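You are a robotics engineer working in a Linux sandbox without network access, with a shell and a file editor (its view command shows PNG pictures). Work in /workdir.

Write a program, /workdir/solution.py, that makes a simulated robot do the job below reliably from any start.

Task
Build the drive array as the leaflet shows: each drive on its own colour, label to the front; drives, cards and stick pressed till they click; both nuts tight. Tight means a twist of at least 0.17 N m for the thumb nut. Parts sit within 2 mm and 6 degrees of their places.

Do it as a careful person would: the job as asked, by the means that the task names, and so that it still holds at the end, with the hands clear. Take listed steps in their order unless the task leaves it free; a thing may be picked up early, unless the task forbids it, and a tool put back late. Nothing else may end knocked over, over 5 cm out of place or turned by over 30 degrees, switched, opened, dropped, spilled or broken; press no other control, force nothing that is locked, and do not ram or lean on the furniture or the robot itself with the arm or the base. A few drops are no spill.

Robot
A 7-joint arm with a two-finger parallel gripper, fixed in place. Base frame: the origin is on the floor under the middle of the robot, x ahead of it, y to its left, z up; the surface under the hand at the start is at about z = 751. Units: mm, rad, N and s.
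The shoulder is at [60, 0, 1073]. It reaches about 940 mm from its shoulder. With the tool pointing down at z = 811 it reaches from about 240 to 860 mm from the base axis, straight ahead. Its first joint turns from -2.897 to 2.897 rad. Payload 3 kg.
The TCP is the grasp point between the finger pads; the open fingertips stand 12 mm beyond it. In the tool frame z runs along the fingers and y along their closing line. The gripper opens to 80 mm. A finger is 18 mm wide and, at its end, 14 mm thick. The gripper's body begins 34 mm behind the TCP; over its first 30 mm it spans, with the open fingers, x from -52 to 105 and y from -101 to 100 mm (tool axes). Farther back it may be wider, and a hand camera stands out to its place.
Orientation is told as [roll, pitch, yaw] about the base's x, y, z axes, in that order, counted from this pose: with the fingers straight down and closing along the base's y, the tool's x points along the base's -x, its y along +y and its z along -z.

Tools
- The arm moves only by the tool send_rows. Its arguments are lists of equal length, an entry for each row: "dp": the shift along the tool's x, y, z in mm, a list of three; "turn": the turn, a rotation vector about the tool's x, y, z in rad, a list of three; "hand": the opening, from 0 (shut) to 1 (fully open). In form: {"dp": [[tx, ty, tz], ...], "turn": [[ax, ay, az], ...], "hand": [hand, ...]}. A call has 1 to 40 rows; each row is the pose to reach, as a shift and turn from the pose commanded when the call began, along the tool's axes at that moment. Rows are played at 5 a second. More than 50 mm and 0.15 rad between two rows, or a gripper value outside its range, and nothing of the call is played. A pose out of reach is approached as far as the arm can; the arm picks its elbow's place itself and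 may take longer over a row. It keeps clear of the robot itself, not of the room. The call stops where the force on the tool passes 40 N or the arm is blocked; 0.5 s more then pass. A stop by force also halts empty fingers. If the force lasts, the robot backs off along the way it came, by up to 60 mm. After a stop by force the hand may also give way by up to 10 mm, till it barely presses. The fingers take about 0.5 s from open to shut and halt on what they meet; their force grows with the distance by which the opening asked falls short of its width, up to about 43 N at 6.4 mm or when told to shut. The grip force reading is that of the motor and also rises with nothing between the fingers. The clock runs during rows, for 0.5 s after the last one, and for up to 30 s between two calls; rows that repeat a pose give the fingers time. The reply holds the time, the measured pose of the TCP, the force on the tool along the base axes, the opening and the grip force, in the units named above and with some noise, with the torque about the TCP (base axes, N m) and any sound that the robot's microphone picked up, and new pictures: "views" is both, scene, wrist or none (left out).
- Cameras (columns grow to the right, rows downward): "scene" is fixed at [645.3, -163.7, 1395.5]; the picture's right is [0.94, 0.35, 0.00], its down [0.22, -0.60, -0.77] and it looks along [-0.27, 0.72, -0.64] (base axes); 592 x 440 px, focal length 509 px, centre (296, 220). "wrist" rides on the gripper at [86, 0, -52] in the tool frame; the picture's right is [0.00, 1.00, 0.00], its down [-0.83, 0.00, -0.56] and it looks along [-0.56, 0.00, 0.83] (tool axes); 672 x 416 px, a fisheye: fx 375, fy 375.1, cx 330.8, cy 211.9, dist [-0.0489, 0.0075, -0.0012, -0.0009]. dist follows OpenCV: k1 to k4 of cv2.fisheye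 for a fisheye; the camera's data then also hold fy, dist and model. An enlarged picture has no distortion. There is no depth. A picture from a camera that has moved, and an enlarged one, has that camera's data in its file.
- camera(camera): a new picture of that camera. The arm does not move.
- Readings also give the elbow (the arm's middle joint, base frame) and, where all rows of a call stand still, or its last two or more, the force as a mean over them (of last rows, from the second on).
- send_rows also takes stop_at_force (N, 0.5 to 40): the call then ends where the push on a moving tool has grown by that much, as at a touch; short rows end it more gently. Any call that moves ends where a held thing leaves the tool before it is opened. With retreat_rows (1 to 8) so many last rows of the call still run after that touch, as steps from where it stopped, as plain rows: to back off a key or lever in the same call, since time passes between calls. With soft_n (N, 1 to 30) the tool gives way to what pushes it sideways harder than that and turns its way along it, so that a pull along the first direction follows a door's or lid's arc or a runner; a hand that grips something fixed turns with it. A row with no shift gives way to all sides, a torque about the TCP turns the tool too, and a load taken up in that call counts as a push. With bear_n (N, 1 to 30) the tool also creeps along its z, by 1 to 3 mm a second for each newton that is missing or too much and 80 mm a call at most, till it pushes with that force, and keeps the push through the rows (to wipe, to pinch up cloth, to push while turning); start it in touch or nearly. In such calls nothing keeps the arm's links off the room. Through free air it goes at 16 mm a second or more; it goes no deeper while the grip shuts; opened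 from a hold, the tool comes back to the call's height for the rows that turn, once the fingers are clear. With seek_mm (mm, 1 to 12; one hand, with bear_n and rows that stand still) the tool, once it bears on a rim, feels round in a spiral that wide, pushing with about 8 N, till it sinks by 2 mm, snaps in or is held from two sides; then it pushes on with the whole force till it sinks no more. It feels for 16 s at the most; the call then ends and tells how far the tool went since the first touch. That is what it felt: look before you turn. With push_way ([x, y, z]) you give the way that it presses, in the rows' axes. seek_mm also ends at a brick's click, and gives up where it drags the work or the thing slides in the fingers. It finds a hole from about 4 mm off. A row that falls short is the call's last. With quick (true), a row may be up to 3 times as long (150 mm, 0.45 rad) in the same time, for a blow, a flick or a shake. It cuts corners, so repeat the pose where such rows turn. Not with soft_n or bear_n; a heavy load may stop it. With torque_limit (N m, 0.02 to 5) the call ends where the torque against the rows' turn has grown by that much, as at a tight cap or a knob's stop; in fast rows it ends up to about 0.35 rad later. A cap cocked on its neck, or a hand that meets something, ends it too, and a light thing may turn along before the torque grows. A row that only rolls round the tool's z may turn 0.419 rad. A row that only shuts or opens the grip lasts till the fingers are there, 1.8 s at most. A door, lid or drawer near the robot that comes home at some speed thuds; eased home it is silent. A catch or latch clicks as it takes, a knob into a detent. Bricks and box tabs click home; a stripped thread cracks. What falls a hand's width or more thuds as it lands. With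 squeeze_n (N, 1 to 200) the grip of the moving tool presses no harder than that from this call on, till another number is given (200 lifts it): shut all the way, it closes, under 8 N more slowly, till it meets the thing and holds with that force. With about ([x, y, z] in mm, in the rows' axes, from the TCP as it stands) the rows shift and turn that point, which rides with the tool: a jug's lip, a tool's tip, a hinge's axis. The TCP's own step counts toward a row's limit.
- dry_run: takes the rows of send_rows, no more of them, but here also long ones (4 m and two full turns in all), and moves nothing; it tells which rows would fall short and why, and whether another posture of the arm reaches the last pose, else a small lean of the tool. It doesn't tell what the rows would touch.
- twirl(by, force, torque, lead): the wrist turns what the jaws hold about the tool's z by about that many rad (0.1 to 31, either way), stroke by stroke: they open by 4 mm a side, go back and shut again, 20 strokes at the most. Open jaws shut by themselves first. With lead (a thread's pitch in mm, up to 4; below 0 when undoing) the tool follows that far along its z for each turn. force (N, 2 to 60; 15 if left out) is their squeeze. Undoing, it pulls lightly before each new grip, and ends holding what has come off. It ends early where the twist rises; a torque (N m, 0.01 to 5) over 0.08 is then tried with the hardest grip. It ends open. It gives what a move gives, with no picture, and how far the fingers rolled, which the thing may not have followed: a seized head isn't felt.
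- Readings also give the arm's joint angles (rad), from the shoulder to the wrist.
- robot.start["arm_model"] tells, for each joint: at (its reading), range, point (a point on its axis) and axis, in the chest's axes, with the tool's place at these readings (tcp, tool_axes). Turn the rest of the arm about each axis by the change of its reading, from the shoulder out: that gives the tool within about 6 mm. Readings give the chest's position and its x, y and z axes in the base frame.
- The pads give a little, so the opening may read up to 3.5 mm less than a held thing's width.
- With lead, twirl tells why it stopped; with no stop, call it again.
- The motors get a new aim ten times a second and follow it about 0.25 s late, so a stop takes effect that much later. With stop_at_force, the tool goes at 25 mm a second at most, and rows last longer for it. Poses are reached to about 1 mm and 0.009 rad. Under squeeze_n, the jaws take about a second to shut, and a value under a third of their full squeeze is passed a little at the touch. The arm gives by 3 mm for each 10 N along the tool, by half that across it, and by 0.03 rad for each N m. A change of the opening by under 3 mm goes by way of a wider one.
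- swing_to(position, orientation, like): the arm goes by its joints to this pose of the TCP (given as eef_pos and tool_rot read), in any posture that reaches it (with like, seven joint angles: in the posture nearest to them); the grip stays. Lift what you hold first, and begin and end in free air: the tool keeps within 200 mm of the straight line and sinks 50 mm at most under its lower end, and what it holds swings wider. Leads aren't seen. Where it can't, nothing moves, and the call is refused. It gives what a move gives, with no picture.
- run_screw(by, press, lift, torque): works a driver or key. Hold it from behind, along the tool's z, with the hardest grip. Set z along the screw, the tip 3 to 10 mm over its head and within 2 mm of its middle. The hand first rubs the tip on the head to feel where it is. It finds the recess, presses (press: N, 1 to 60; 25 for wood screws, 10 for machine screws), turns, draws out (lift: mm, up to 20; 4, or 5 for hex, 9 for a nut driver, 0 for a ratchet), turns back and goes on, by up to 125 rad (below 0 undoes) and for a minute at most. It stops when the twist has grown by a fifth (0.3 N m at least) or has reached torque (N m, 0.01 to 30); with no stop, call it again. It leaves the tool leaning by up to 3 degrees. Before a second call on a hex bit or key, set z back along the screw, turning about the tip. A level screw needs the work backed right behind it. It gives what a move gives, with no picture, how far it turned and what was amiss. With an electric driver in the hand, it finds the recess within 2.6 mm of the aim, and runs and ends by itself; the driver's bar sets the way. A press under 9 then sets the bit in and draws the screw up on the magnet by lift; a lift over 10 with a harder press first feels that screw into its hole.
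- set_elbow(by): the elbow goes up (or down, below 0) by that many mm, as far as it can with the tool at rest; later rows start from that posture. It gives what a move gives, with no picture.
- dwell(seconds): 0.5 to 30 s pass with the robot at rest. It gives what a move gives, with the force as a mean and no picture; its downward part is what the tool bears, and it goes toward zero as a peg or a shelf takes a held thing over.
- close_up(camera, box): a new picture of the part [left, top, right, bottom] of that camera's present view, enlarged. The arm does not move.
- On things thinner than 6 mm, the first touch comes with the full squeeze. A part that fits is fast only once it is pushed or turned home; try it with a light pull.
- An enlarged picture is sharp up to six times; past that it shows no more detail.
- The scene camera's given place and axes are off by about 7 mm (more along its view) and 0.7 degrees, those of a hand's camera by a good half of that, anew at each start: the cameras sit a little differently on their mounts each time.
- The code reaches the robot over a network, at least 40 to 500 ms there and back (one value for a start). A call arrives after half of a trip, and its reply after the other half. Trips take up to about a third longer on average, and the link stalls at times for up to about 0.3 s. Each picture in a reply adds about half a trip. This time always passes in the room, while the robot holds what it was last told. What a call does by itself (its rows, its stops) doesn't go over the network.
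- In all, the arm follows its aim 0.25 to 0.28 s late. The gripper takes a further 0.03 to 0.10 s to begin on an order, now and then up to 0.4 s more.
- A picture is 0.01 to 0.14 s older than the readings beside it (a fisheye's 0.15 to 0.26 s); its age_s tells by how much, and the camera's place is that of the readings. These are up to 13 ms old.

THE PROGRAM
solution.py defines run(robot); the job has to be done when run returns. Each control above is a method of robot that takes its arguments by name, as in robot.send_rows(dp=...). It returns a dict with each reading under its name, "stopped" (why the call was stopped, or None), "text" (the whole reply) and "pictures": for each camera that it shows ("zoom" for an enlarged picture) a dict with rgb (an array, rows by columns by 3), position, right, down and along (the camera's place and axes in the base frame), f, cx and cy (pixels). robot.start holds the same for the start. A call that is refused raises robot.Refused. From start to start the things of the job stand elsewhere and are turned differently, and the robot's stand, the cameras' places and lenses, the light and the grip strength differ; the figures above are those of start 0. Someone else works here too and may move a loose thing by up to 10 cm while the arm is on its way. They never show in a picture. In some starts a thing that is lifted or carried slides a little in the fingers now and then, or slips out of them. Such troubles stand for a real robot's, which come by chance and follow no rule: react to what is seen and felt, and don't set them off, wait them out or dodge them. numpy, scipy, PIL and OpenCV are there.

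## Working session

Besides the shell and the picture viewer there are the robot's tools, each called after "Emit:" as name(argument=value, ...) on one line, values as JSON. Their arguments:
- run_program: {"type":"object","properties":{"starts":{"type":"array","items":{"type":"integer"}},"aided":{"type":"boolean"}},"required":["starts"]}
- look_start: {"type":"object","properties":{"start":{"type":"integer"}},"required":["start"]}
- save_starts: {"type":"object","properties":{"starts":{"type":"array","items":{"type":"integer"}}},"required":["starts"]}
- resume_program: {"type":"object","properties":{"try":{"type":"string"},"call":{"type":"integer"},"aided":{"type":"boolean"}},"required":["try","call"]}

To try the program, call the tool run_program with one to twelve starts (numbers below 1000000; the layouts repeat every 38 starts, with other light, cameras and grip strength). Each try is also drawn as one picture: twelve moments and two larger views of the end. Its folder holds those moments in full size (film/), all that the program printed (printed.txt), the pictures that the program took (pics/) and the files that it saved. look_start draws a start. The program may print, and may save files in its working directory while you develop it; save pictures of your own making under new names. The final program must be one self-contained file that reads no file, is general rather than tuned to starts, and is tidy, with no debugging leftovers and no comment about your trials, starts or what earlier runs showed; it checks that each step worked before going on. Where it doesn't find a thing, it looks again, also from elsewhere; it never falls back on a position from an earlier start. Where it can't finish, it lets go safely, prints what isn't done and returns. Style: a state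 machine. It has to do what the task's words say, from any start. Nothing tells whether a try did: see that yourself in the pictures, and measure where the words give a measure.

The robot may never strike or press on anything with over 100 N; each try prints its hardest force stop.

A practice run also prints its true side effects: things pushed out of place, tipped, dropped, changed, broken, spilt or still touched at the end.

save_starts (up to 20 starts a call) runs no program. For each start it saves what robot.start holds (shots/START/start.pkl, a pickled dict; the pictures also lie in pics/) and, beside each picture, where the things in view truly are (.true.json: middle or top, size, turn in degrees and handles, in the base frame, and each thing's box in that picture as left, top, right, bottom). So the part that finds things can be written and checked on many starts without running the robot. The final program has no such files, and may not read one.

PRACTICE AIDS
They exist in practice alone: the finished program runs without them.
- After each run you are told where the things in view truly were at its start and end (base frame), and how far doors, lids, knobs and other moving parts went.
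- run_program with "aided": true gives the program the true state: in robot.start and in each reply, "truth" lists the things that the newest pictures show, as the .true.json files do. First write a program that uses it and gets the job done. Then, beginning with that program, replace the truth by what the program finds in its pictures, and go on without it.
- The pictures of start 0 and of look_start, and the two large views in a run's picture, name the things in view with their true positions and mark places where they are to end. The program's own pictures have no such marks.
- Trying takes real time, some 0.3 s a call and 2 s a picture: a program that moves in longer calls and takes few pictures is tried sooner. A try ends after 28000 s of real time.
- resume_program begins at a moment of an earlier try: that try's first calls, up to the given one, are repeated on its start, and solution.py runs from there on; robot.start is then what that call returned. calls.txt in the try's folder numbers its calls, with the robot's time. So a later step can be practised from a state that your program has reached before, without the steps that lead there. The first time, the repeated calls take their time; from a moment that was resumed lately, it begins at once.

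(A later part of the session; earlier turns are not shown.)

```bash
cd /workdir && cat src/35* src/50* 
```

```text
# ----------------------------------------------------------------------------- finding things

PALETTE = {
    'mat': (172, 160, 132), 'board': (50, 86, 60), 'purple': (112, 80, 135), 'teal': (55, 100, 98),
    'crimson': (105, 45, 40), 'white': (215, 207, 183), 'orange': (260, 152, 80), 'black': (72, 71, 69),
    'steel': (150, 146, 139), 'brass': (215, 168, 76), 'red': (205, 75, 66), 'yellow': (235, 195, 62),
    'green': (82, 158, 90), 'blue': (76, 112, 192),
}


def shade(rgb):
    """Two measures of hue and one of brightness, all of which the light merely shifts."""
    r, g, b = np.moveaxis(np.log(np.float32(rgb) + 12), -1, 0)
    return np.stack([r - g, b - g, (r + g + b) / 3], -1)


def likeness(shades, colour):
    """From 0 to 1; a colour may show paler or deeper, and darker or lighter, than it is."""
    aim = shade(PALETTE[colour])
    depth = np.linalg.norm(aim[:2])
    way = aim[:2] / (depth + 1e-3)
    d = shades - aim
    along, across = d[..., :2] @ way, d[..., :2] @ [way[1], -way[0]]
    slack = 0.05 + 0.3 * depth * (colour != 'mat'), 0.05 + 0.12 * depth
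    return np.float32(np.exp(-0.5 * ((along / slack[0]) ** 2 + (across / slack[1]) ** 2 + (d[..., 2] / 0.45) ** 2)))


def balance(picture, points):
    """Sets the picture's colour cast from points that mostly lie on the bare mat."""
    pixels = picture.project(points)
    pixels = pixels[picture.inside(pixels) & picture.unhidden(points)]
    if len(pixels) > 12:
        picture.cast = np.median(shade(sample(picture.rgb, pixels)), axis=0) - shade(PALETTE['mat'])


# lines: middles and spans of level edge pieces; patches: (colour, points, weight); period: of its turn
Template = namedtuple('Template', 'lines patches period')


class Overview:
    """Pictures laid onto level planes above a patch of the table, to find things by template."""
    BINS = 8

    def __init__(self, pictures, place, size, step):
        self.pictures, self.place, self.step = pictures, place, step
        x, y = np.meshgrid(*[np.arange(-s / 2, s / 2, step) for s in size])
        self.grid = np.stack([x, y, 0 * x], -1)
        self.maps = {}

    def views(self, z):
        points = apply(self.place, self.grid + UP * z)
        for picture in self.pictures:
            pixels = np.float32(picture.project(points))
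            yield picture, pixels, picture.inside(pixels) & (sample(picture.past_robot, pixels) > 0)

    def edge_maps(self, z):
        """For each direction, how clearly the pictures agree on an edge along it."""
        if z not in self.maps:
            total, count = 0, 0.5
            for picture, pixels, seen in self.views(z):
                tone = cv2.GaussianBlur(sample(picture.tone, pixels), (0, 0), 0.6)
                gx, gy = (cv2.Sobel(tone, cv2.CV_32F, *d) / 4 for d in ((1, 0), (0, 1)))
                xx, yy, xy = (cv2.blur(v.sum(-1), (3, 3)) for v in (gx * gx, gy * gy, gx * gy))
                size = np.sqrt(xx + yy)
                gain = seen / ((size + 0.6) * (size + 0.05))
                total = total + np.array([np.maximum(((yy - xx) * np.cos(a) - 2 * xy * np.sin(a)) * gain, 0)
                                          for a in np.arange(self.BINS) * 2 * np.pi / self.BINS], np.float32)
                count = count + seen
            self.maps[z] = np.float32(total / count)
        return self.maps[z]

    def colour_map(self, z, colour):
        if (z, colour) not in self.maps:
            total, count = 0, 0.5
            for picture, pixels, seen in self.views(z):
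                total = total + seen * likeness(shade(sample(picture.rgb, pixels)) - picture.cast, colour)
                count = count + seen
            self.maps[z, colour] = np.float32(total / count)
        return self.maps[z, colour]

    def summed(self, layers, points, yaw):
        """For each place, the mean of the layers at the points turned by yaw."""
        h, w = self.grid.shape[:2]
        total = np.zeros((h, w), np.float32)
        for layer, (x, y) in zip(layers, np.rint(apply(flat(yaw=yaw), points)[:, :2] / self.step).astype(int)):
            if abs(x) < w and abs(y) < h:
                total[max(0, -y):h - max(0, y), max(0, -x):w - max(0, x)] += \
                    layer[max(0, y):h - max(0, -y), max(0, x):w - max(0, -x)]
        return total / len(points)

    def find(self, template, count=1, apart=20.0, allowed=True):
        """The best matches as (score, pose), the best first."""
        points, spans = template.lines
        heights = [4 * int(round(z / 4)) for z in points[:, 2]]
        slants = np.arctan2(spans[:, 1], spans[:, 0])
        radius = np.linalg.norm(points[:, :2], axis=1).max()
        best = turn = np.zeros(self.grid.shape[:2], np.float32)
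        for yaw in spaced(0, template.period, 1.6 * self.step / radius)[:-1]:
            bins = np.rint((slants + yaw) / np.pi * self.BINS).astype(int) % self.BINS
            lines = self.summed([self.edge_maps(z)[k] for z, k in zip(heights, bins)], points, yaw)
            colours = sum(weight * self.summed([self.colour_map(p[0, 2], colour)] * len(p), p, yaw)
                          for colour, p, weight in template.patches)
            score = lines * (0.1 + np.maximum(colours, 0))
            best, turn = np.maximum(best, score), np.where(score > best, np.float32(yaw), turn)
        best, found = best * allowed, []
        for _ in range(count):
            k = np.unravel_index(best.argmax(), best.shape)
            found.append((float(best[k]), self.place @ flat(*self.grid[k][:2], 0, turn[k])))
            best[np.linalg.norm(self.grid - self.grid[k], axis=-1) < apart] = 0
        return found


def ring(figure, step):
    return cut(figure, np.roll(figure, -1, 0), step)[:2]


def spread(pieces, count):
    """So many of the edge pieces, evenly spread along their length."""
    length = np.cumsum(np.linalg.norm(pieces[1], axis=1))
    pick = np.searchsorted(length, (np.arange(count) + 0.5) / count * length[-1])
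    return pieces[0][pick], pieces[1][pick]


def lattice(xs, ys, z):
    return np.array([(x, y, z) for x in xs for y in ys], float)


def chassis_template():
    patches = [('board', lattice(range(-110, 111, 44), (-55, 55), BOARD), 0.6)]
    patches += [(colour, lattice((-18, 0, 18), (y - 3.5, y + 3.5), 20), 0.15) for colour, y in BAYS.items()]
    return Template(ring(rounded(248, 130, BOARD), 20), patches, 2 * np.pi)


def mat_template():
    inner, outer = (ring(rounded(*MAT + 2 * d, 0), 70)[0] for d in (-25, 25))
    return Template(ring(rounded(*MAT, 0), 50), [('mat', inner, 1.0), ('mat', outer, -0.6)], np.pi)


def part_template(model, colours, rest=np.eye(4), period=2 * np.pi):
    """What a part shows from above as it rests; colours: one for each of its solids, or None."""
    points, spans = model.seen_edges(apply(inverse(rest), UP * 500))
    points, spans = apply(rest, points), spans @ rest[:3, :3].T
    level = np.abs(spans[:, 2]) < 0.3 * np.linalg.norm(spans, axis=1)
    patches = []
    for solid, colour in zip(model.solids, colours):
        if colour:
            corners = apply(rest, solid.vertices())
            low, high = corners.min(0), corners.max(0)
            z = 4 * int((high[2] - min(4.0, (high[2] - low[2]) / 2)) / 4 + 0.5)
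            (x, y), size = (low + high)[:2] / 2, (high - low)[:2]
            for extent, weight in ((np.maximum(size - 4, 0.5), 1.0), (size + 12, -0.6)):
                figure = rounded(*extent, z, x, y, extent.min() / (2 if size.max() < 1.1 * size.min() < 30 else 8))
                patches.append((colour, spread(ring(figure, 1), 10)[0], weight / sum(map(bool, colours))))
    return Template(spread((points[level], spans[level]), 40), patches, period)

# ----------------------------------------------------------------------------- room for the hand

def skin(solids, step):
    """Points on the outer faces of some blocks."""
    faces = []
    for solid in solids:
        grid = np.array(list(itertools.product(*[spaced(-h, h, step) for h in solid.half])))
        faces.append(grid[(np.abs(grid) > solid.half - 1e-6).any(1)] + solid.middle)
    points = np.vstack(faces)
    probes = points[:, None] + 0.5 * np.vstack([np.eye(3), -np.eye(3)])
    return points[(np.min([solid.gap(probes) for solid in solids], axis=0) > 0.1).any(1)]


BODY = [Solid(39, 202, -46, -34), Solid(48, 204, -64, -46), Solid(56, 206, -80, -64), Solid(64, 208, -126, -80),
        Solid(25, 32, -81, -45, -40), Solid(31, 27, -79, -45, 91), Solid(50, 14, -98, -68, 56),
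        Solid(70, 68, -152, -113, 0, -58)]
BODY_SKIN, FINGER_SKIN = skin(BODY, 6), skin(finger_solids(0, [1]), 3)
BODY_CORNERS = np.vstack([s.vertices() for s in BODY])


def hand_corners(opening=80.0):
    return np.vstack([BODY_CORNERS, Solid(18.6, opening + 28, -6, 12).vertices()])


HAND_CORNERS = hand_corners()


def placed(tools, points):
    return points @ np.swapaxes(tools[..., :3, :3], -1, -2) + tools[..., None, :3, 3]


class Relief:
    """For each height, how far a spot on the table is from the nearest thing that stands higher."""
    CELL, SIZE = 0.5, MAT + 200

    def __init__(self, mat, obstacles):
        self.back = inverse(mat @ flat(*-self.SIZE / 2))
        shapes = [apply(self.back @ pose, solid.vertices()) for model, pose in obstacles for solid in model.solids]
        tops = np.array([2 * np.ceil(shape[:, 2].max() / 2 - 0.1) for shape in shapes])
        self.tops = np.unique(tops)
        free = np.ones(np.int32(self.SIZE[::-1] / self.CELL), np.uint8)
        self.layers = np.full((len(self.tops) + 1, *free.shape), 255, np.uint8)
        for level in reversed(range(len(self.tops))):
            for k in np.flatnonzero(tops == self.tops[level]):
                cv2.fillConvexPoly(free, cv2.convexHull(np.int32(shapes[k][:, :2] / self.CELL * 8)), 0, shift=3)
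            self.layers[level] = cv2.convertScaleAbs(cv2.distanceTransform(free, cv2.DIST_L2, 5), alpha=4 * self.CELL)

    def gaps(self, tools, points):
        """For each tool pose, the gaps beside points that are given in its axes."""
        p = placed(np.float32(self.back @ tools), np.float32(points))
        column, row = (np.clip(np.int32(p[..., k] / self.CELL + 0.5), 0, self.layers.shape[2 - k] - 1) for k in (0, 1))
        return self.layers[np.searchsorted(self.tops, p[..., 2] - 1.5), row, column] / np.float32(4) * (p[..., 2] > 0.3)

    def finger_gap(self, tools, openings):
        sides = [tools @ frame(R=np.diag([1, side, 1])) for side in (1, -1)]
        for side in sides:
            side[..., :3, 3] += side[..., :3, 1] * np.reshape(openings, (-1, 1)) / 2
        return np.min([self.gaps(side, FINGER_SKIN).min(-1) for side in sides], axis=0)

    def body_gap(self, tools, balls):
        gap = self.gaps(tools, BODY_SKIN).min(-1)
        for sink, girth in ((1.0, 0.6), (0.8, 0.85), (0.5, 1.0)):
            beside = self.gaps(np.eye(4), balls - sink * Chain.RADII[:, None] * UP) - girth * Chain.RADII
            gap = np.minimum(gap, np.where(beside < 0, 0, 60).min(-1))
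        return gap


class Room:
    """The mat (x to the wall at its left end, y to the robot), and the ways above it."""
    ABOVE_ALL = POST_TOP + 27

    def __init__(self, chain, mat):
        self.chain, self.mat = chain, mat
        self.leaflet = mat @ flat(20, -MAT[1] / 2 - 25)

    @property
    def table(self):
        return self.mat[2, 3]

    def wall_gap(self, points):
        """Distance from the wall beside the mat and from the leaflet that leans behind it."""
        p = apply(inverse(self.leaflet), points)
        beyond = np.maximum(p @ LEAFLET_UP - LEAFLET[1], p[..., 0] - LEAFLET[0] / 2) - 8
        leaflet = np.maximum(p @ np.cross(LEAFLET_UP, (1, 0, 0)) - 3, beyond)
        return np.minimum(MAT[0] / 2 + 22 - apply(inverse(self.mat), points)[..., 0], leaflet)

    def margin(self, tools, outline=HAND_CORNERS):
        """The arm's posture for tool poses, and its distance from wall and leaflet."""
        posture = self.chain.solve(tools)
        gap = np.minimum((self.wall_gap(posture.balls) - self.chain.RADII).min(-1),
                         self.wall_gap(placed(tools, outline)).min(-1))
        return posture, gap

    def too_low(self, tools, outline):
        return self.table + self.ABOVE_ALL - placed(tools, outline)[..., 2].min(-1)

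    def aloft(self, tool, outline=HAND_CORNERS):
        """The pose raised till the hand and its load are above everything on the table."""
        return raised(tool, max(0.0, self.too_low(tool, outline)))

    def legs(self, start, goal, outline, depth=3):
        """Stops on the way between two poses aloft, so that no swing sinks; and all poses passed."""
        passed = self.chain.sweep(*(self.chain.solve(T).joints for T in (start, goal)))
        dips = self.too_low(np.array(passed), outline)
        if dips.max() < 8 or depth == 0:
            return [goal], passed
        stop = raised(passed[dips.argmax()], dips.max() + 10)
        first, second = self.legs(start, stop, outline, depth - 1), self.legs(stop, goal, outline, depth - 1)
        return first[0] + second[0], first[1] + second[1]

    def route(self, start, goal, outline):
        """Stops between two poses aloft, by a detour where the wall asks for it."""
        middle = self.chain.solve(frame(self.mat[:3, 3] + UP * 330, TOOL_DOWN)).joints
        ways = [[start, goal]]
        for share in (0.4, 1.0):
            a, b = (self.aloft(self.chain.tool(np.r_[(q + share * (middle - q))[:5], q[5]]), outline)
                    for q in self.chain.solve(np.array([start, goal])).joints)
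            ways += [[start, a, goal], [start, b, goal], [start, a, b, goal]]
        best, best_gap = None, -np.inf
        for way in ways:
            stops, passed = (sum(lists, []) for lists in zip(*[self.legs(a, b, outline) for a, b in zip(way, way[1:])]))
            gaps = self.margin(np.array(passed), outline)[1]
            gap = min(gaps.min() - min(gaps[0], gaps[-1], 30) + 1, 0)
            if gap > best_gap:
                best, best_gap = stops, gap
            if gap == 0:
                break
        return best

    def viewpoints(self, target, distances, spare=30):
        """Free tool poses above everything from which the hand camera looks at the target."""
        out = unit((target - self.chain.shoulder) * [1, 1, 0])
        turns = [rot(np.cross(out, UP) * lean) @ rot(UP * yaw) @ rot([0, pitch, 0]) @ TOOL_DOWN
                 for lean in (0, 0.3) for pitch in (0, 0.3, 0.6) for yaw in np.arange(24) * np.pi / 12]
        tools = np.array([frame(target - R @ (CAMERA_PLACE + d * CAMERA_AXES[2]), R) for R in turns for d in distances])
        posture, gap = self.margin(tools)
        free = (posture.slack > 0.05) & (gap > spare) & (self.too_low(tools, HAND_CORNERS) < 0)
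        return tools[free], posture.joints[free]
```

```bash
cd /workdir && cat src/55*
```

```text
# ----------------------------------------------------------------------------- parts and grips

# A way to grip: across the part's x (axis 0) or y (axis 1), whose faces are `width` apart, `length`
# long and reach from `low` up to `top`; they lie `middle` off the part's origin.
Jaws = namedtuple('Jaws', 'axis width length low top cost middle', defaults=(0.0, 0.0))

# turns: how many turns about z leave it the same (0: any); lifted: how high its holder keeps it;
# entry: how far it slides into its seat; early: how far above the seat it may be let go;
# click: whether it is pressed home; weight: in N.
Kind = namedtuple('Kind', 'turns lifted entry early click weight jaws')
KINDS = {
    'battery': Kind(2, 0, 8, 4, False, 0.5, [Jaws(0, 17.8, 28, 2, 41.5), Jaws(1, 33.5, 12, 2, 41.5, 0.1)]),
    'memory': Kind(2, 6, 5, 0, True, 0.1, [Jaws(0, 4, 64, 8, 29), Jaws(1, 68, 1.4, 8, 30, 0.5)]),
    'card': Kind(1, 6, 8, 4, True, 0.5, [Jaws(0, 1.6, 91.7, 10, 64)]),
    'filter': Kind(2, 6, 10, 6, False, 0.2, [Jaws(0, 6, 59.7, 10, 60), Jaws(1, 59.7, 6, 10, 60, 0.1)]),
    'stick': Kind(2, 6, 11, 4, True, 0.1, [Jaws(1, 8, 13, 14, 47), Jaws(0, 18, 3, 14, 47, 0.2)]),
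    'fan': Kind(2, 0, 10, 6, False, 0.8, [Jaws(1, 59.7, 24.8, 2, 60), Jaws(0, 24.8, 59.7, 2, 60, 0.2)]),
    'comb': Kind(1, 0, 134, 28, False, 1.05, [Jaws(0, 20, 96, 2, 60, middle=2.3)]),
    'sleeve': Kind(0, 0, 74, 16, False, 0.3, [Jaws(0, 15, 1, 2, 57)]),
    'drive': Kind(1, 6, 54, 10, True, 1.1, [Jaws(0, 69.8, 9.2, 60, 110), Jaws(1, 9.6, 69.8, 60, 110, 0.2)]),
    'plate': Kind(2, 0, 17, 0, False, 1.4, [Jaws(0, 14, 58, 4, 19.5)]),
    'nut': Kind(0, 0, 13, 0, False, 0.4, [Jaws(0, 24, 1, 10, 20)]),
}

PAD, TIP = np.array([0.0, 0.0, 3.0]), np.array([0.0, 0.0, 12.0])
PAD_POINTS = np.array([(x, 0, z) for x in range(-8, 9, 2) for z in range(-5, 12, 2)])
LEANS = np.radians([0, 7, -7, 14, -14, 21, -21, 28, -28, 36, -36, 45, -45, 55, -55, 65, -65])

# hold: the tool's pose in the part's frame
Grip = namedtuple('Grip', 'hold width cost')


def hand_skin(opening):
    """Points on the fingers and on the near side of the gripper's body."""
    finger = FINGER_SKIN[::3] + [0, opening / 2, 0]
    return np.vstack([BODY_SKIN[BODY_SKIN[:, 2] > -70], finger, finger * [1, -1, 1]])


@functools.lru_cache(None)
def grips_of(kind):
    """All firm grips on a kind of part; the cost grows with lean, leverage and a small or shallow hold."""
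    model, grips = MODELS[kind], []
    for jaws in KINDS[kind].jaws:
        across = np.eye(3)[jaws.axis]
        along = np.cross(UP, across)
        reach = jaws.length / 2 - 4
        offsets = spaced(0, reach, 11) if reach > 2 else [0, 3, 6.5] if kind in ('drive', 'sleeve') else [0]
        depths = [d for d in (24, 16, 8, 4.5, 1) if jaws.top - d > jaws.low]
        sides = (1, -1) if KINDS[kind].turns == 1 else (1,)
        hand = hand_skin(jaws.width + 6)
        for side, offset, lean, depth in itertools.product(sides, np.unique([offsets, np.negative(offsets)]),
                                                           LEANS, depths):
            y, z = side * across, rot(across * lean) @ -UP
            R = np.c_[np.cross(y, z), y, z]
            hold = frame(across * jaws.middle + along * offset + UP * (jaws.top - depth) - R @ PAD, R)
            pad = apply(hold, PAD_POINTS)
            on = (np.abs(pad @ along) < jaws.length / 2 + 0.6) & (pad[:, 2] > jaws.low) & (pad[:, 2] < jaws.top)
            share = on.mean() * 18 / min(max(jaws.length, 2), 18)
            pads = pad + [[y * jaws.width / 2], [-y * jaws.width / 2]]
            if (share > 0.3 and min(s.gap(apply(hold, hand)).min() for s in model.solids) > 1
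                    and min(s.gap(pads).min() for s in model.solids) > -0.7):
                leverage = abs(offset) / (12 if reach <= 2 else 40)
                slight = 2 * max(0.9 - share, 0) ** 2 + ((22 - depth) ** 2 - (22 - depths[0]) ** 2) / 250
                grips.append(Grip(hold, jaws.width, jaws.cost + 0.8 * abs(lean) + lean ** 2 + leverage + slight))
    return grips


@functools.lru_cache(None)
def presses_of(kind):
    """All ways to set the shut fingers' tips on the top of a kind of part."""
    model, presses = MODELS[kind], []
    top = max(model.solids, key=lambda solid: solid.middle[2] + solid.half[2])
    long = np.eye(3)[top.half[:2].argmax()]
    for yaw, lean, shift, offset in itertools.product(np.arange(24) * np.pi / 12, np.radians([0, 10, -10, 20, -20]),
                                                      (0, 5, -5), (0, 0.3, -0.3, 0.6, -0.6)):
        R = rot(UP * yaw) @ rot([0, lean, 0]) @ TOOL_DOWN
        touch = TIP + [9 * np.sign(-R[2, 0]) if lean else shift, 0, 0]
        hold = frame(top.middle + (UP + offset * long) * top.half - R @ touch, R)
        seam = abs(R[:, 0] @ long) if top.half.min() < 3 else 0
        if not (lean and shift) and seam < 0.9 and min(s.gap(apply(hold, hand_skin(0))).min() for s in model.solids) > -0.5:
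            presses.append(Grip(hold, 0.0, 2 * abs(lean) + abs(shift) / 25 + 1.5 * abs(offset) + seam / 3))
    return presses


class Thing:
    """A part, with its step in the leaflet and the seats (in the chassis' frame) that it may take."""

    def __init__(self, step, name, kind, colours, seats):
        self.step, self.name, self.kind, self.colours, self.seats = step, name, kind, colours, seats
        self.model = MODELS[kind]
        self.turns, self.lifted, self.entry, self.early, self.click, self.weight, _ = KINDS[kind]
        self.pose = self.seat = self.holder = None
        self.stands = kind not in ('card', 'memory')
        self.done, self.parked, self.facing = False, 0, 0.0

    @property
    def twins(self):
        """The turns about its z after which it is the same."""
        count = self.turns or 24
        return np.array([flat(yaw=2 * np.pi * k / count) for k in range(count)])

    def holder_at(self, pose):
        """(model, pose) of the plate and the slot that it stands in."""
        x, y = 2 * self.model.solids[0].half[:2]
        solids = [Solid(x + 50, y + 40, -self.lifted, 0), Solid(x + 6, y + 6, 0, 10)]
        return Model(solids), flat(*pose[:3, 3], yaw_of(pose))


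def leaflet_parts():
    """The parts in the leaflet's order."""
    def posts(z):
        return [flat(-POST_X, 0, z), flat(POST_X, 0, z, np.pi)]

    def drives(step, *colours):
        return [Thing(step, f'{c} drive', 'drive', [None, c], [flat(0, BAYS[c], 20)]) for c in colours]

    def pair(step, name, kind, colour, z):
        return [Thing(step, f'{n} {name}', kind, [colour], posts(BOARD + z)) for n in ('first', 'second')]

    return [Thing(2, 'purple battery', 'battery', ['purple'], [flat(-107.3, -37.6, BOARD)]),
            Thing(2, 'memory card', 'memory', ['teal'], [flat(-108, 24, BOARD)]),
            Thing(3, 'red controller card', 'card', ['crimson'], [flat(-72, 0, BOARD)]),
            Thing(4, 'dust filter', 'filter', ['white'], [flat(110.4, 14.5, BOARD)]),
            Thing(4, 'orange stick', 'stick', ['orange'], [flat(95, -48, BOARD)]),
            Thing(5, 'fan', 'fan', ['black'], [flat(79.5, 14.5, BOARD)]),
            *pair(6, 'comb', 'comb', 'white', 0), *pair(7, 'sleeve', 'sleeve', 'steel', 60),
            *drives(8, 'green', 'blue'), *drives(9, 'yellow', 'red'),
            Thing(10, 'top plate', 'plate', ['steel', 'black'], [flat(0, 0, BOARD + 117)]),
            *pair(11, 'thumb nut', 'nut', 'brass', 121)]


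# start, end: the part's poses when the fingers have shut and when they open; openings: of the
# fingers there; seated: whether the end is at its seat
Plan = namedtuple('Plan', 'cost grip start end openings seated')

# For each grip: the least cost of taking or leaving the part, and the pose and the opening for it.
Choice = namedtuple('Choice', 'cost pose opening')


class Planner:
    """Chooses a grip that the hand has room for where a part is and where it goes."""
    TAKE, LEAVE, TURN = {14: 0, 9: 0.15, 5.5: 0.5}, {8: 0, 5.5: 0.15, 3.5: 0.5}, {60: 0, 45: 0, 30: 0}

    def __init__(self, room, obstacles, part, grips=None):
        self.room, self.obstacles, self.part = room, obstacles, part
        self.relief = Relief(room.mat, obstacles)
        self.grips = grips or grips_of(part.kind)
        self.holds = np.array([grip.hold for grip in self.grips])
        self.widths = np.array([grip.width for grip in self.grips])
        self.costs = np.array([grip.cost for grip in self.grips])

    def reach_costs(self, tools, rise):
        """The cost of tool poses, and of the ways straight up from them, to the arm and at the walls."""
        lifted = np.stack([tools] * 3)
        lifted[..., 2, 3] += np.array([0, rise / 2, rise])[:, None]
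        posture, gap = self.room.margin(lifted, hand_corners(self.widths.max() + 10))
        q = posture.joints
        cost = (3 * np.maximum(1.1 - q[..., 2], 0) + np.maximum(np.abs(q[..., 3]) - 0.6, 0)
                + 2 * np.maximum(0.45 - q[..., 4], 0) + 3 * np.maximum(0.1 - posture.slack, 0)
                + np.maximum(1 - gap / 25, 0) + np.maximum(1 - gap / 5, 0))
        return np.where((posture.slack > 0) & (gap > 0), cost, np.inf).max(0), posture.balls[0]

    def choose(self, poses, spares, usable=True, surcharge=0.0, best=None):
        """The Choice among poses of the part, for the grips that are usable; spares: {mm of opening: cost}."""
        count = len(self.grips)
        best = best or Choice(np.full(count, np.inf), np.stack([np.eye(4)] * count), np.zeros(count))
        for pose in poses:
            k = np.flatnonzero(usable & (best.cost > surcharge + 0.05) & ((pose @ self.holds)[:, 2, 2] < -0.2))
            cost, balls = self.reach_costs(pose @ self.holds[k], self.room.table + self.room.ABOVE_ALL - pose[2, 3])
            k, cost, balls = (v[cost + surcharge < best.cost[k]] for v in (k, cost + surcharge, balls))
            tools = pose @ self.holds[k]
            gap = self.relief.body_gap(tools, balls)
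            k, tools, cost = (v[gap > 2.5] for v in (k, tools, cost + np.maximum(1 - gap / 10, 0)))
            for spare, extra in spares.items():
                opening = np.minimum(self.widths[k] + spare, 80)
                gap = self.relief.finger_gap(tools, opening)
                total = np.where(gap > 0.9, cost + extra + 1.5 * np.maximum(1 - gap / 4, 0), np.inf)
                better = total < best.cost[k]
                best.cost[k[better]], best.pose[k[better]], best.opening[k[better]] = total[better], pose, opening[better]
        return best

    def take(self, pose):
        """The Choice for taking the part; a comb may be turned on the spot by the fingers as they shut."""
        part = self.part
        best = self.choose(pose @ part.twins, self.TAKE)
        if part.kind == 'comb' and (best.cost + self.costs).min() > 2.5:
            beside = Planner(self.room, self.obstacles + [(part.model, pose)], part)
            for way, pivot in itertools.product((1, -1), (0, 22, -22)):
                near = np.abs(self.holds[:, 1] @ np.r_[PAD, 1] - pivot) < 12
                for angle in np.radians(np.arange(10, 61 - abs(pivot) / 2.2, 10)):
                    turned = pose @ flat(0, pivot, 0, way * angle) @ flat(0, -pivot)
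                    if self.relief.gaps(raised(turned, 1), part.model.points).min() < 3:
                        break
                    beside.choose([turned], self.TURN, near, 2 + angle + abs(pivot) / 30, best)
        return best

    def leave(self, seats):
        """The Choice for leaving the part at one of the seats, or in its guide a little above it."""
        part, best = self.part, None
        for early in np.unique(np.minimum(np.arange(0, 30, 4), part.early)):
            surcharge = 0.3 * bool(early) + early / 18
            best = self.choose([raised(seat, early) for seat in seats], self.LEAVE, True, surcharge, best)
        return best

    def join(self, take, leave, seated):
        total = self.costs + take.cost + leave.cost
        k = total.argmin()
        return Plan(total[k], self.grips[k], take.pose[k], leave.pose[k], (take.opening[k], leave.opening[k]), seated)

    def cheapest(self, choice, count=40):
        total = self.costs + choice.cost
        return total <= min(np.sort(total)[:count][-1], 99)

    def free_spots(self):
        """Poses on the mat, in easy reach, with the most room round them."""
        points = apply(self.room.mat, lattice(range(-320, 241, 20), range(-120, 141, 20), 0))
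        around = np.vstack([circle(d, 1) for d in (1, 60, 120, 170)])
        room = np.minimum(self.relief.gaps(np.eye(4), points[:, None] + around), 30)
        awkward = np.abs(np.linalg.norm((points - self.room.chain.shoulder)[:, :2], axis=1) - 500)
        score = room.mean(1) - np.maximum(awkward - 60, 0) / 15 - 100 * (room[:, :32].min(1) < 28)
        spots = []
        while len(spots) < 3 and score.max() > -50:
            spots.append(flat(*points[score.argmax()]))
            score[np.linalg.norm(points - spots[-1][:3, 3], axis=1) < 90] = -100
        return spots

    def stands(self):
        """The ways to stand the part on a free spot, each with its twins."""
        part = self.part
        yaws = np.arange(0, 2 * np.pi / part.turns, np.pi / 6) if part.turns else [0]
        return [spot @ flat(yaw=yaw) @ part.twins for spot in self.free_spots() for yaw in yaws if part.stands]

    def plan(self, pose, seats):
        """The cheapest Plan: to a seat, or to a free spot from where another grip takes it there."""
        part = self.part
        take, leave = self.take(pose), self.leave(seats)
        best = self.join(take, leave, True)
        if part.turns == 1 and angle_between(best.start, pose) > 0.1:
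            best = best._replace(cost=np.inf)
        detour = 1.5 + 2 * bool(part.holder) + 2 * part.parked
        if best.cost > (self.costs + take.cost).min() + (self.costs + leave.cost).min() + self.costs.min() + detour:
            first, second = self.cheapest(take), self.cheapest(leave)
            for poses in self.stands():
                there = self.join(take, self.choose(poses, self.TAKE, first), False)
                if there.cost < best.cost:
                    cost = there.cost + self.join(self.choose(poses, self.TAKE, second), leave, True).cost + detour
                    if cost < best.cost:
                        best = there._replace(cost=cost)
        return best

    def onward(self, seats):
        """The Plan for the part as it is held: to one of the seats if that can be, else to a free spot."""
        held = Choice(np.zeros(1), np.eye(4)[None], np.full(1, 80.0))
        plans = [self.join(held, self.leave(seats), True)] if len(seats) else []
        if not plans or np.isinf(plans[0].cost):
            plans += [self.join(held, self.choose(poses, self.TAKE), False) for poses in self.stands()]
        return min(plans, key=lambda plan: plan.cost, default=None)
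```

```bash
cd /workdir && cat src/60*
```

```text
# ----------------------------------------------------------------------------- what is where

def levelled(pose, z):
    return flat(*pose[:2, 3], z, yaw_of(pose))


def padded(model, pose, margin):
    corners = apply(pose, model.corners)
    return corners + margin * unit(corners - corners.mean(0))


def gap_between(model, A, B):
    """How far the corners of a model move, at most, from one pose to the other."""
    return np.linalg.norm(apply(A, model.corners) - apply(B, model.corners), axis=1).max()


# The face that tells how a part is turned: its normal, and points on it.
FACES = {
    'card': (np.array([1.0, 0, 0]), np.array([(0.9, y, z) for y in range(-12, 13, 3) for z in range(27, 43, 3)])),
    'drive': (np.array([0, -1.0, 0]),
              np.array([(x, -4.7, z) for x in (-24, -21, -18, -5, 0, 5, 18, 21, 24) for z in range(80, 93, 3)])),
}


def face_vote(kind, shades, seen):
    """From 1 if the points show a card's plain red side or a drive's label, to -1 for heat sink or hub."""
    if kind == 'card':
        return np.clip((np.median(shades[seen, 0]) - 0.42) / 0.3, -1, 1)
    hub = np.abs(FACES[kind][1][:, 0]) < 10
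    if min(seen[hub].mean(), seen[~hub].mean()) < 0.4:
        return 0.0
    return np.clip((0.38 - np.median(shades[seen & hub, 2]) + np.median(shades[seen & ~hub, 2])) / 0.3, -1, 1)


class Scene:
    """Where the mat, the chassis and the parts are, and the looks that tell it."""

    def __init__(self, arm):
        self.arm, self.eyes, self.parts = arm, Eyes(arm), leaflet_parts()
        self.room = self.chassis = None
        self.pictures, self.surveys = [], 0

    def others(self, part=None):
        """(model, pose) of the chassis and of all parts in sight but this one."""
        return [(MODELS['chassis'], self.chassis)] + [(p.model, p.pose) for p in self.parts
                                                      if p is not part and p.pose is not None]

    def obstacles(self, part=None):
        return self.others(part) + [p.holder for p in self.parts if p.holder]

    def free_seats(self, part):
        taken = [p.seat for p in self.parts if p.done and p.kind == part.kind]
        return [self.chassis @ seat @ twin for seat in part.seats
                if all(distance(seat, T) > 5 for T in taken) for twin in part.twins]

    def planner(self, part, grips=None):
        return Planner(self.room, self.obstacles(part), part, grips)

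    # ------------------------------------------------------------------------- getting about

    def rise(self, outline=HAND_CORNERS):
        """Straight up, till the hand and its load are above everything."""
        top = self.room.aloft(self.arm.aim, outline)
        if distance(self.arm.aim, top) > 4 and not self.arm.feel(top, 8, 15):
            raise Trouble(f'the hand was stopped as it rose ({self.arm.stopped})', 'recover')

    def travel(self, goal, outline=HAND_CORNERS):
        """Straight up, across above everything, and straight down."""
        arm, room = self.arm, self.room
        self.rise(outline)
        over = room.aloft(goal, outline)
        if not (all(arm.swing(stop) for stop in room.route(arm.aim, over, outline))
                and (distance(over, goal) < 0.5 or arm.feel(goal, 5, 15))):
            raise Trouble(f'the arm was stopped on its way ({arm.stopped})', 'recover')

    def look_from(self, target, distances, cost):
        """Goes to the viewpoint for which cost(tools, joints, lines of sight) is least."""
        tools, joints = self.room.viewpoints(target, distances)
        if not len(tools):
            tools, joints = self.room.viewpoints(target, range(200, 600, 40), 10)
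        if not len(tools):
            raise Trouble('the hand camera cannot be brought over it', 'search')
        now = self.arm.chain.solve(self.arm.aim).joints
        effort = 0.08 * np.abs(joints - now).max(1) + 0.15 * np.abs(joints[:, 3]) + (tools[:, 2, 3] - TABLE) / 1000
        self.travel(tools[np.argmin(cost(tools, joints, tools[:, :3, :3] @ CAMERA_AXES[2]) + effort)])

    def wide_picture(self):
        picture = self.eyes.picture('wrist')
        balance(picture, apply(self.room.mat, lattice(range(-380, 381, 20), range(-170, 171, 20), 0)))
        self.eyes.casts['wrist'] = picture.cast
        return picture

    def close_picture(self, part, pose, margin=8, camera='wrist'):
        return self.eyes.picture(camera, padded(part.model, pose, margin))

    def side_look(self, part, probes, normal, slant, tool):
        """A close picture that shows the probes, at that slant to a plane and on the way to a tool pose."""
        others, joints_next = self.others(part), self.arm.chain.solve(tool).joints

        def cost(tools, joints, sights):
            cost = 3 * np.abs(np.abs(sights @ normal) - slant) + 0.15 * np.abs(joints - joints_next).max(1)
            best = np.argsort(cost)[:25]
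            cost += 2
            cost[best] -= [2 * self.eyes.lens('wrist', T).shows(probes, others).mean() for T in tools[best]]
            return cost

        self.look_from(probes.mean(0), (190, 230, 270, 310), cost)
        return self.close_picture(part, part.pose, 15)

    # ------------------------------------------------------------------------- chassis, mat and cameras

    def orient(self, pictures):
        """Finds the chassis and the mat roughly, in a picture of each camera."""
        views = [Overview([p], flat(450, 0, TABLE), (900, 1500), 5) for p in pictures.values()]
        score, self.chassis = max((view.find(chassis_template())[0] for view in views), key=lambda found: found[0])
        for camera, picture in pictures.items():
            balance(picture, apply(self.chassis, ring(rounded(310, 190, 0), 10)[0]))
            self.eyes.casts[camera] = picture.cast
        view = Overview(list(pictures.values()), flat(*self.chassis[:3, 3]), (1300, 1300), 10)
        mat = view.find(mat_template())[0][1]
        self.room = Room(self.arm.chain, mat @ flat(yaw=np.pi * (mat[:2, 1] @ mat[:2, 3] > 0)))
        return score > 0.11

    def seek_chassis(self, picture, pose, size):
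        """Fits the chassis in a picture, within a patch of that size round the pose."""
        model = MODELS['chassis']
        if size:
            pose = Overview([picture], pose, (size, size), 3).find(chassis_template())[0][1]
        return fit([picture], model, pose, free_basis(model), [14, 14, 8, 10], [4, 4, 4, 4, 2, 2], UP * 20)

    def calibrate_hand_camera(self):
        """Looks at the chassis from all round, to learn its place and how the camera sits."""
        pictures, fits = [], []
        for k, roll in enumerate(np.linspace(1.6, -3.1, 8)):
            self.look_from(apply(self.chassis, UP * 20), (230, 270, 310, 350), lambda tools, joints, sights: (
                np.abs(joints[:, 5] - roll) + 2 * np.abs(np.arccos(-tools[:, 2, 2]) - 0.6 * (k % 2))))
            pictures.append(self.eyes.picture('wrist', apply(self.chassis, rounded(260, 140, 20))))
            fits.append(self.seek_chassis(pictures[-1], self.chassis, 0 if k else 420))
            if fits[-1].quality < 0.4:
                return False
            self.chassis = levelled(fits[-1].pose, TABLE)
        for _ in range(3):
            self.eyes.mounts['wrist'], self.chassis, misfit = calibrate(
                pictures, MODELS['chassis'], levelled(self.chassis, self.chassis[2, 3]), fits,
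                [4, 4, 4, 10, 10, 10, 20, 20, 20, 20, 0.15, 0.15])
            if misfit < 0.22:
                break
            fits = [self.seek_chassis(picture, self.chassis, 0) for picture in pictures]
        return misfit < 0.35

    def calibrate_scene_camera(self):
        """Learns how the scene camera sits: roughly from the chassis, then from all that has been found."""
        doubt, model = [6, 6, 6, 10, 10, 10] + [0.02] * 6, MODELS['chassis']
        self.eyes.mounts['scene'] = np.zeros(6)
        pictures = [self.eyes.picture('scene', padded(model, self.chassis, 10))]
        found = self.seek_chassis(pictures[0], self.chassis, 360)
        if found.quality < 0.4:
            return False
        mount = calibrate(pictures, model, self.chassis, [found], doubt)[0]
        self.eyes.mounts['scene'] = mount
        fits = [fit(pictures, model, self.chassis, free_basis(model), [], [1] * 6)]
        for kinds in (('drive',), ('card', 'filter', 'stick', 'memory')):
            members = [(p.model, p.pose) for p in self.parts if p.kind in kinds and p.pose is not None]
            if members:
                group = Group(members)
                pictures.append(self.eyes.picture('scene', padded(group, np.eye(4), 10)))
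                fits.append(fit(pictures[-1:], group, np.eye(4), free_basis(group)[:2], [7, 7], [3, 3],
                                floor=self.room.table + 18))
        for edges in fits[0].edges:
            edges.points = apply(self.chassis, edges.points)
        self.eyes.mounts['scene'] = calibrate(pictures, Group(self.others()), np.eye(4), fits, doubt)[0]
        return True

    def refit_chassis(self, pictures, about, load=(), reach=3):
        """Corrects the chassis' place, most exactly about a point on it; tells whether it was seen."""
        model = MODELS['chassis']
        found = fit(pictures, model, self.chassis, free_basis(model)[:3], [reach, reach, reach / 1.5], [1, 1, 0.5],
                    about, self.others()[1:] + list(load))
        if found.quality > 0.6:
            self.move_chassis(found.pose)
        return found.quality > 0.6

    def move_chassis(self, pose):
        self.chassis = pose
        for part in self.parts:
            if part.done:
                part.pose = pose @ part.seat

    def measure_room(self):
        """Fits the mat and the leaflet to the wide pictures."""
        room, model = self.room, MODELS['mat']
        rough = Overview(self.pictures, room.mat, (940, 520), 4).find(mat_template())[0][1]
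        rough = rough @ flat(yaw=np.pi * (rough[:3, 0] @ room.mat[:3, 0] < 0))
        mat = fit(self.pictures, model, levelled(rough, self.chassis[2, 3]), free_basis(model)[:3], [5, 5, 3], [3, 3, 3]).pose
        self.room, model = Room(room.chain, mat), MODELS['leaflet']
        found = fit(self.pictures + [self.eyes.picture('scene')], model, mat @ flat(-60, -260), free_basis(model)[:3],
                    [60, 30, 30], [30, 20, 20], np.zeros(3))
        if found.quality > 0.35:
            self.room.leaflet = found.pose

    # ------------------------------------------------------------------------- the parts

    def sweep(self):
        """Takes wide pictures all over the mat, each time from other places."""
        mat, side = self.room.mat, (-1) ** self.surveys
        self.pictures = []
        for x, y in ((-300, 0), (-160, 90), (-100, -90), (50, 90), (150, -90), (290, 90), (330, -90)):
            self.look_from(apply(mat, (x + 25 * (self.surveys % 3), side * y, 0)), (320, 360), lambda tools, _, sights: (
                np.arccos(np.clip(-sights[:, 2], -1, 1)) + 0.5 * np.abs(tools[:, :3, 1] @ mat[:3, 1])))
            self.pictures.append(self.wide_picture())
        self.surveys += 1

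    def take_stock(self):
        """Brings the places of the chassis and of all loose parts up to date with the wide pictures."""
        if self.surveys > 1 and not self.refit_chassis(self.pictures, np.zeros(3), reach=8):
            before = self.chassis
            self.move_chassis(Overview(self.pictures, before, (520, 520), 3).find(chassis_template())[0][1])
            if not self.refit_chassis(self.pictures, np.zeros(3), reach=6):
                self.move_chassis(before)
        for part in self.parts:
            if not part.done and part.pose is not None and self.fit_loose(part, self.pictures, part.pose, 2).quality < 0.45:
                part.pose = None
        self.detect([p for p in self.parts if p.pose is None], self.pictures, self.room.mat, MAT + 120)

    def fit_loose(self, part, pictures, pose, reach):
        """Fits a part that stands on the table or in its holder, or else leans in some way."""
        basis, others = free_basis(part.model), self.others(part)
        height = pose[2, 3] - self.room.table
        lean, floor = (1.5, 11) if height > 3 else (0.4, 1)
        limits = [reach, reach, min(reach, 3)] if part.turns else [reach, reach]
        found = fit(pictures, part.model, pose, basis, limits, [2, 2, 2, 0.3, lean, lean], others=others, floor=floor)
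        if 0.25 < found.quality < 0.7:
            tipped = fit(pictures, part.model, found.pose, basis[[4, 5, 3, 0, 1, 2]], [5, 5, 2], [2, 2, 1, 1, 1, 1],
                         UP * part.model.height, others, floor)
            if tipped.quality > found.quality + 0.15:
                return tipped
        return found

    def detect(self, parts, pictures, place, size):
        """Looks for the parts in a patch of the table, the most distinct ones first."""
        view = Overview(pictures, place, size, 1.6)
        points = apply(place, view.grid)
        x, y, _ = np.moveaxis(apply(inverse(self.room.mat), points), -1, 0)
        on_table = (np.abs(x) < MAT[0] / 2 + 25) & (np.abs(y) < MAT[1] / 2 + 30)
        for part in sorted(parts, key=lambda p: p.colours[0] in ('white', 'black', 'steel')):
            allowed = on_table.copy()
            for model, pose in self.others(part):
                for solid in model.solids[:2]:
                    level = points + UP * (apply(pose, solid.middle)[2] - place[2, 3])
                    allowed &= solid.gap(apply(inverse(pose), level)) > 5
            period = 2 * np.pi if part.kind == 'comb' else np.pi if part.turns else 1e-3
            best, height = 0.085, part.lifted * (not part.parked)
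            for score, pose in view.find(part_template(part.model, part.colours, flat(z=height), period), 4, allowed=allowed):
                found = self.fit_loose(part, pictures, raised(pose, height), 3)
                if found.quality > 0.45 and score * found.quality > best:
                    best, part.pose = score * found.quality, found.pose
            if part.pose is not None:
                part.facing = 0.0
                self.settle_facing(part, pictures)
                if height:
                    part.holder = part.holder_at(part.pose)

    def settle_facing(self, part, pictures):
        """Adds up what tells how a card or drive is turned, and turns its pose round if need be."""
        if part.kind not in FACES:
            return
        (normal, points), others = FACES[part.kind], self.others(part)
        for (sign, pose), picture in itertools.product(((1, part.pose), (-1, part.pose @ flat(yaw=np.pi))), pictures):
            world = apply(pose, points)
            seen = picture.shows(world, others)
            slant = unit(picture.eye - world.mean(0)) @ pose[:3, :3] @ normal
            if slant > 0.2 and seen.mean() > 0.4:
                shades = shade(sample(picture.rgb, picture.project(world))) - picture.cast
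                part.facing += sign * min(slant / 0.35, 1) * face_vote(part.kind, shades, seen)
        if part.facing < 0:
            part.pose, part.facing = part.pose @ flat(yaw=np.pi), -part.facing

    def look_at_face(self, part, slant):
        normal, points = FACES[part.kind]
        probes = np.vstack([apply(part.pose @ flat(yaw=yaw), points[::4]) for yaw in (0, np.pi)])
        self.settle_facing(part, [self.side_look(part, probes, part.pose[:3, :3] @ normal, slant, self.arm.aim)])

    def showing_pose(self, part, held, tool, outline):
        """The tool pose, raised and turned so that the scene camera sees the held part from its side."""
        pivot, best, best_score = apply(tool @ held, part.model.middle), self.room.aloft(tool, outline), -np.inf
        for angle in np.radians(range(-90, 91, 15)):
            turned = self.room.aloft(flat(*pivot, angle) @ flat(*-pivot) @ tool, outline)
            posture, gap = self.room.margin(turned, outline)
            if posture.slack > 0 and gap > (20 if angle else 0):
                lens, pose = self.eyes.lens('scene', turned), turned @ held
                points = apply(pose, part.model.seen_edges(apply(inverse(pose), lens.eye))[0])
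                slant = abs(unit(lens.eye - turned[:3, 3]) @ turned[:3, 1])
                score = lens.shows(points).mean() * (0.25 + min(slant, 0.5)) - 0.06 * abs(angle) - 0.04 * bool(angle)
                if score > best_score:
                    best, best_score = turned, score
        return best

    def fit_held(self, part, held):
        """Fits of the part in the fingers, where it was taken and where it may have slid to; and the tool's pose."""
        model, pose = part.model, self.arm.pose @ held
        corners = np.vstack([padded(model, raised(pose, -slide), 8) for slide in (0, 20)])
        pictures = [self.eyes.picture(camera, corners) for camera in ('wrist', 'scene')]
        tool, pad = pictures[0].carrier, apply(inverse(held), PAD)
        across, none = held[1, :3], np.zeros(3)
        down = unit(np.cross(across, np.cross(across, pose[2, :3])))
        along, turn = np.cross(across, down), 1 / np.linalg.norm(model.corners - pad, axis=1).max()
        basis = np.array([np.r_[down, none], np.r_[along, none], np.r_[none, across * turn],
                          np.r_[across, none], np.r_[none, along * turn], np.r_[none, down * turn]])
        starts = [(slide, 0, pivot / turn) for slide in range(0, 29, 7) for pivot in (0, 0.14, -0.14)]
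        starts += [(0, shift, 0) for shift in (8, -8, 16, -16)]
        return [fit(pictures, model, twisted(tool @ held, basis[:3], np.array(start), pad), basis,
                    [4, 4, 4] if any(start) else [1.5, 1.5, 1.5], [1, 1, 1, 0.4, 0.3, 0.3], pad, self.others(part))
                for start in starts], tool

    def fit_seated(self, part, seat, heights):
        """Fits of a part over its seat, one near each of the heights."""
        corners = np.vstack([padded(part.model, raised(seat, h), 8) for h in heights])
        pictures = [self.eyes.picture(camera, corners) for camera in ('wrist', 'scene')]
        basis = free_basis(part.model)[[3, 0, 1, 2, 4, 5]]
        return [fit(pictures, part.model, raised(seat, h), basis, [1.5], [1, 0.5, 0.5, 0.5, 0.7, 0.7],
                    others=self.others(part), floor=min(part.entry, 12) * (part.kind != 'nut')) for h in heights]
```

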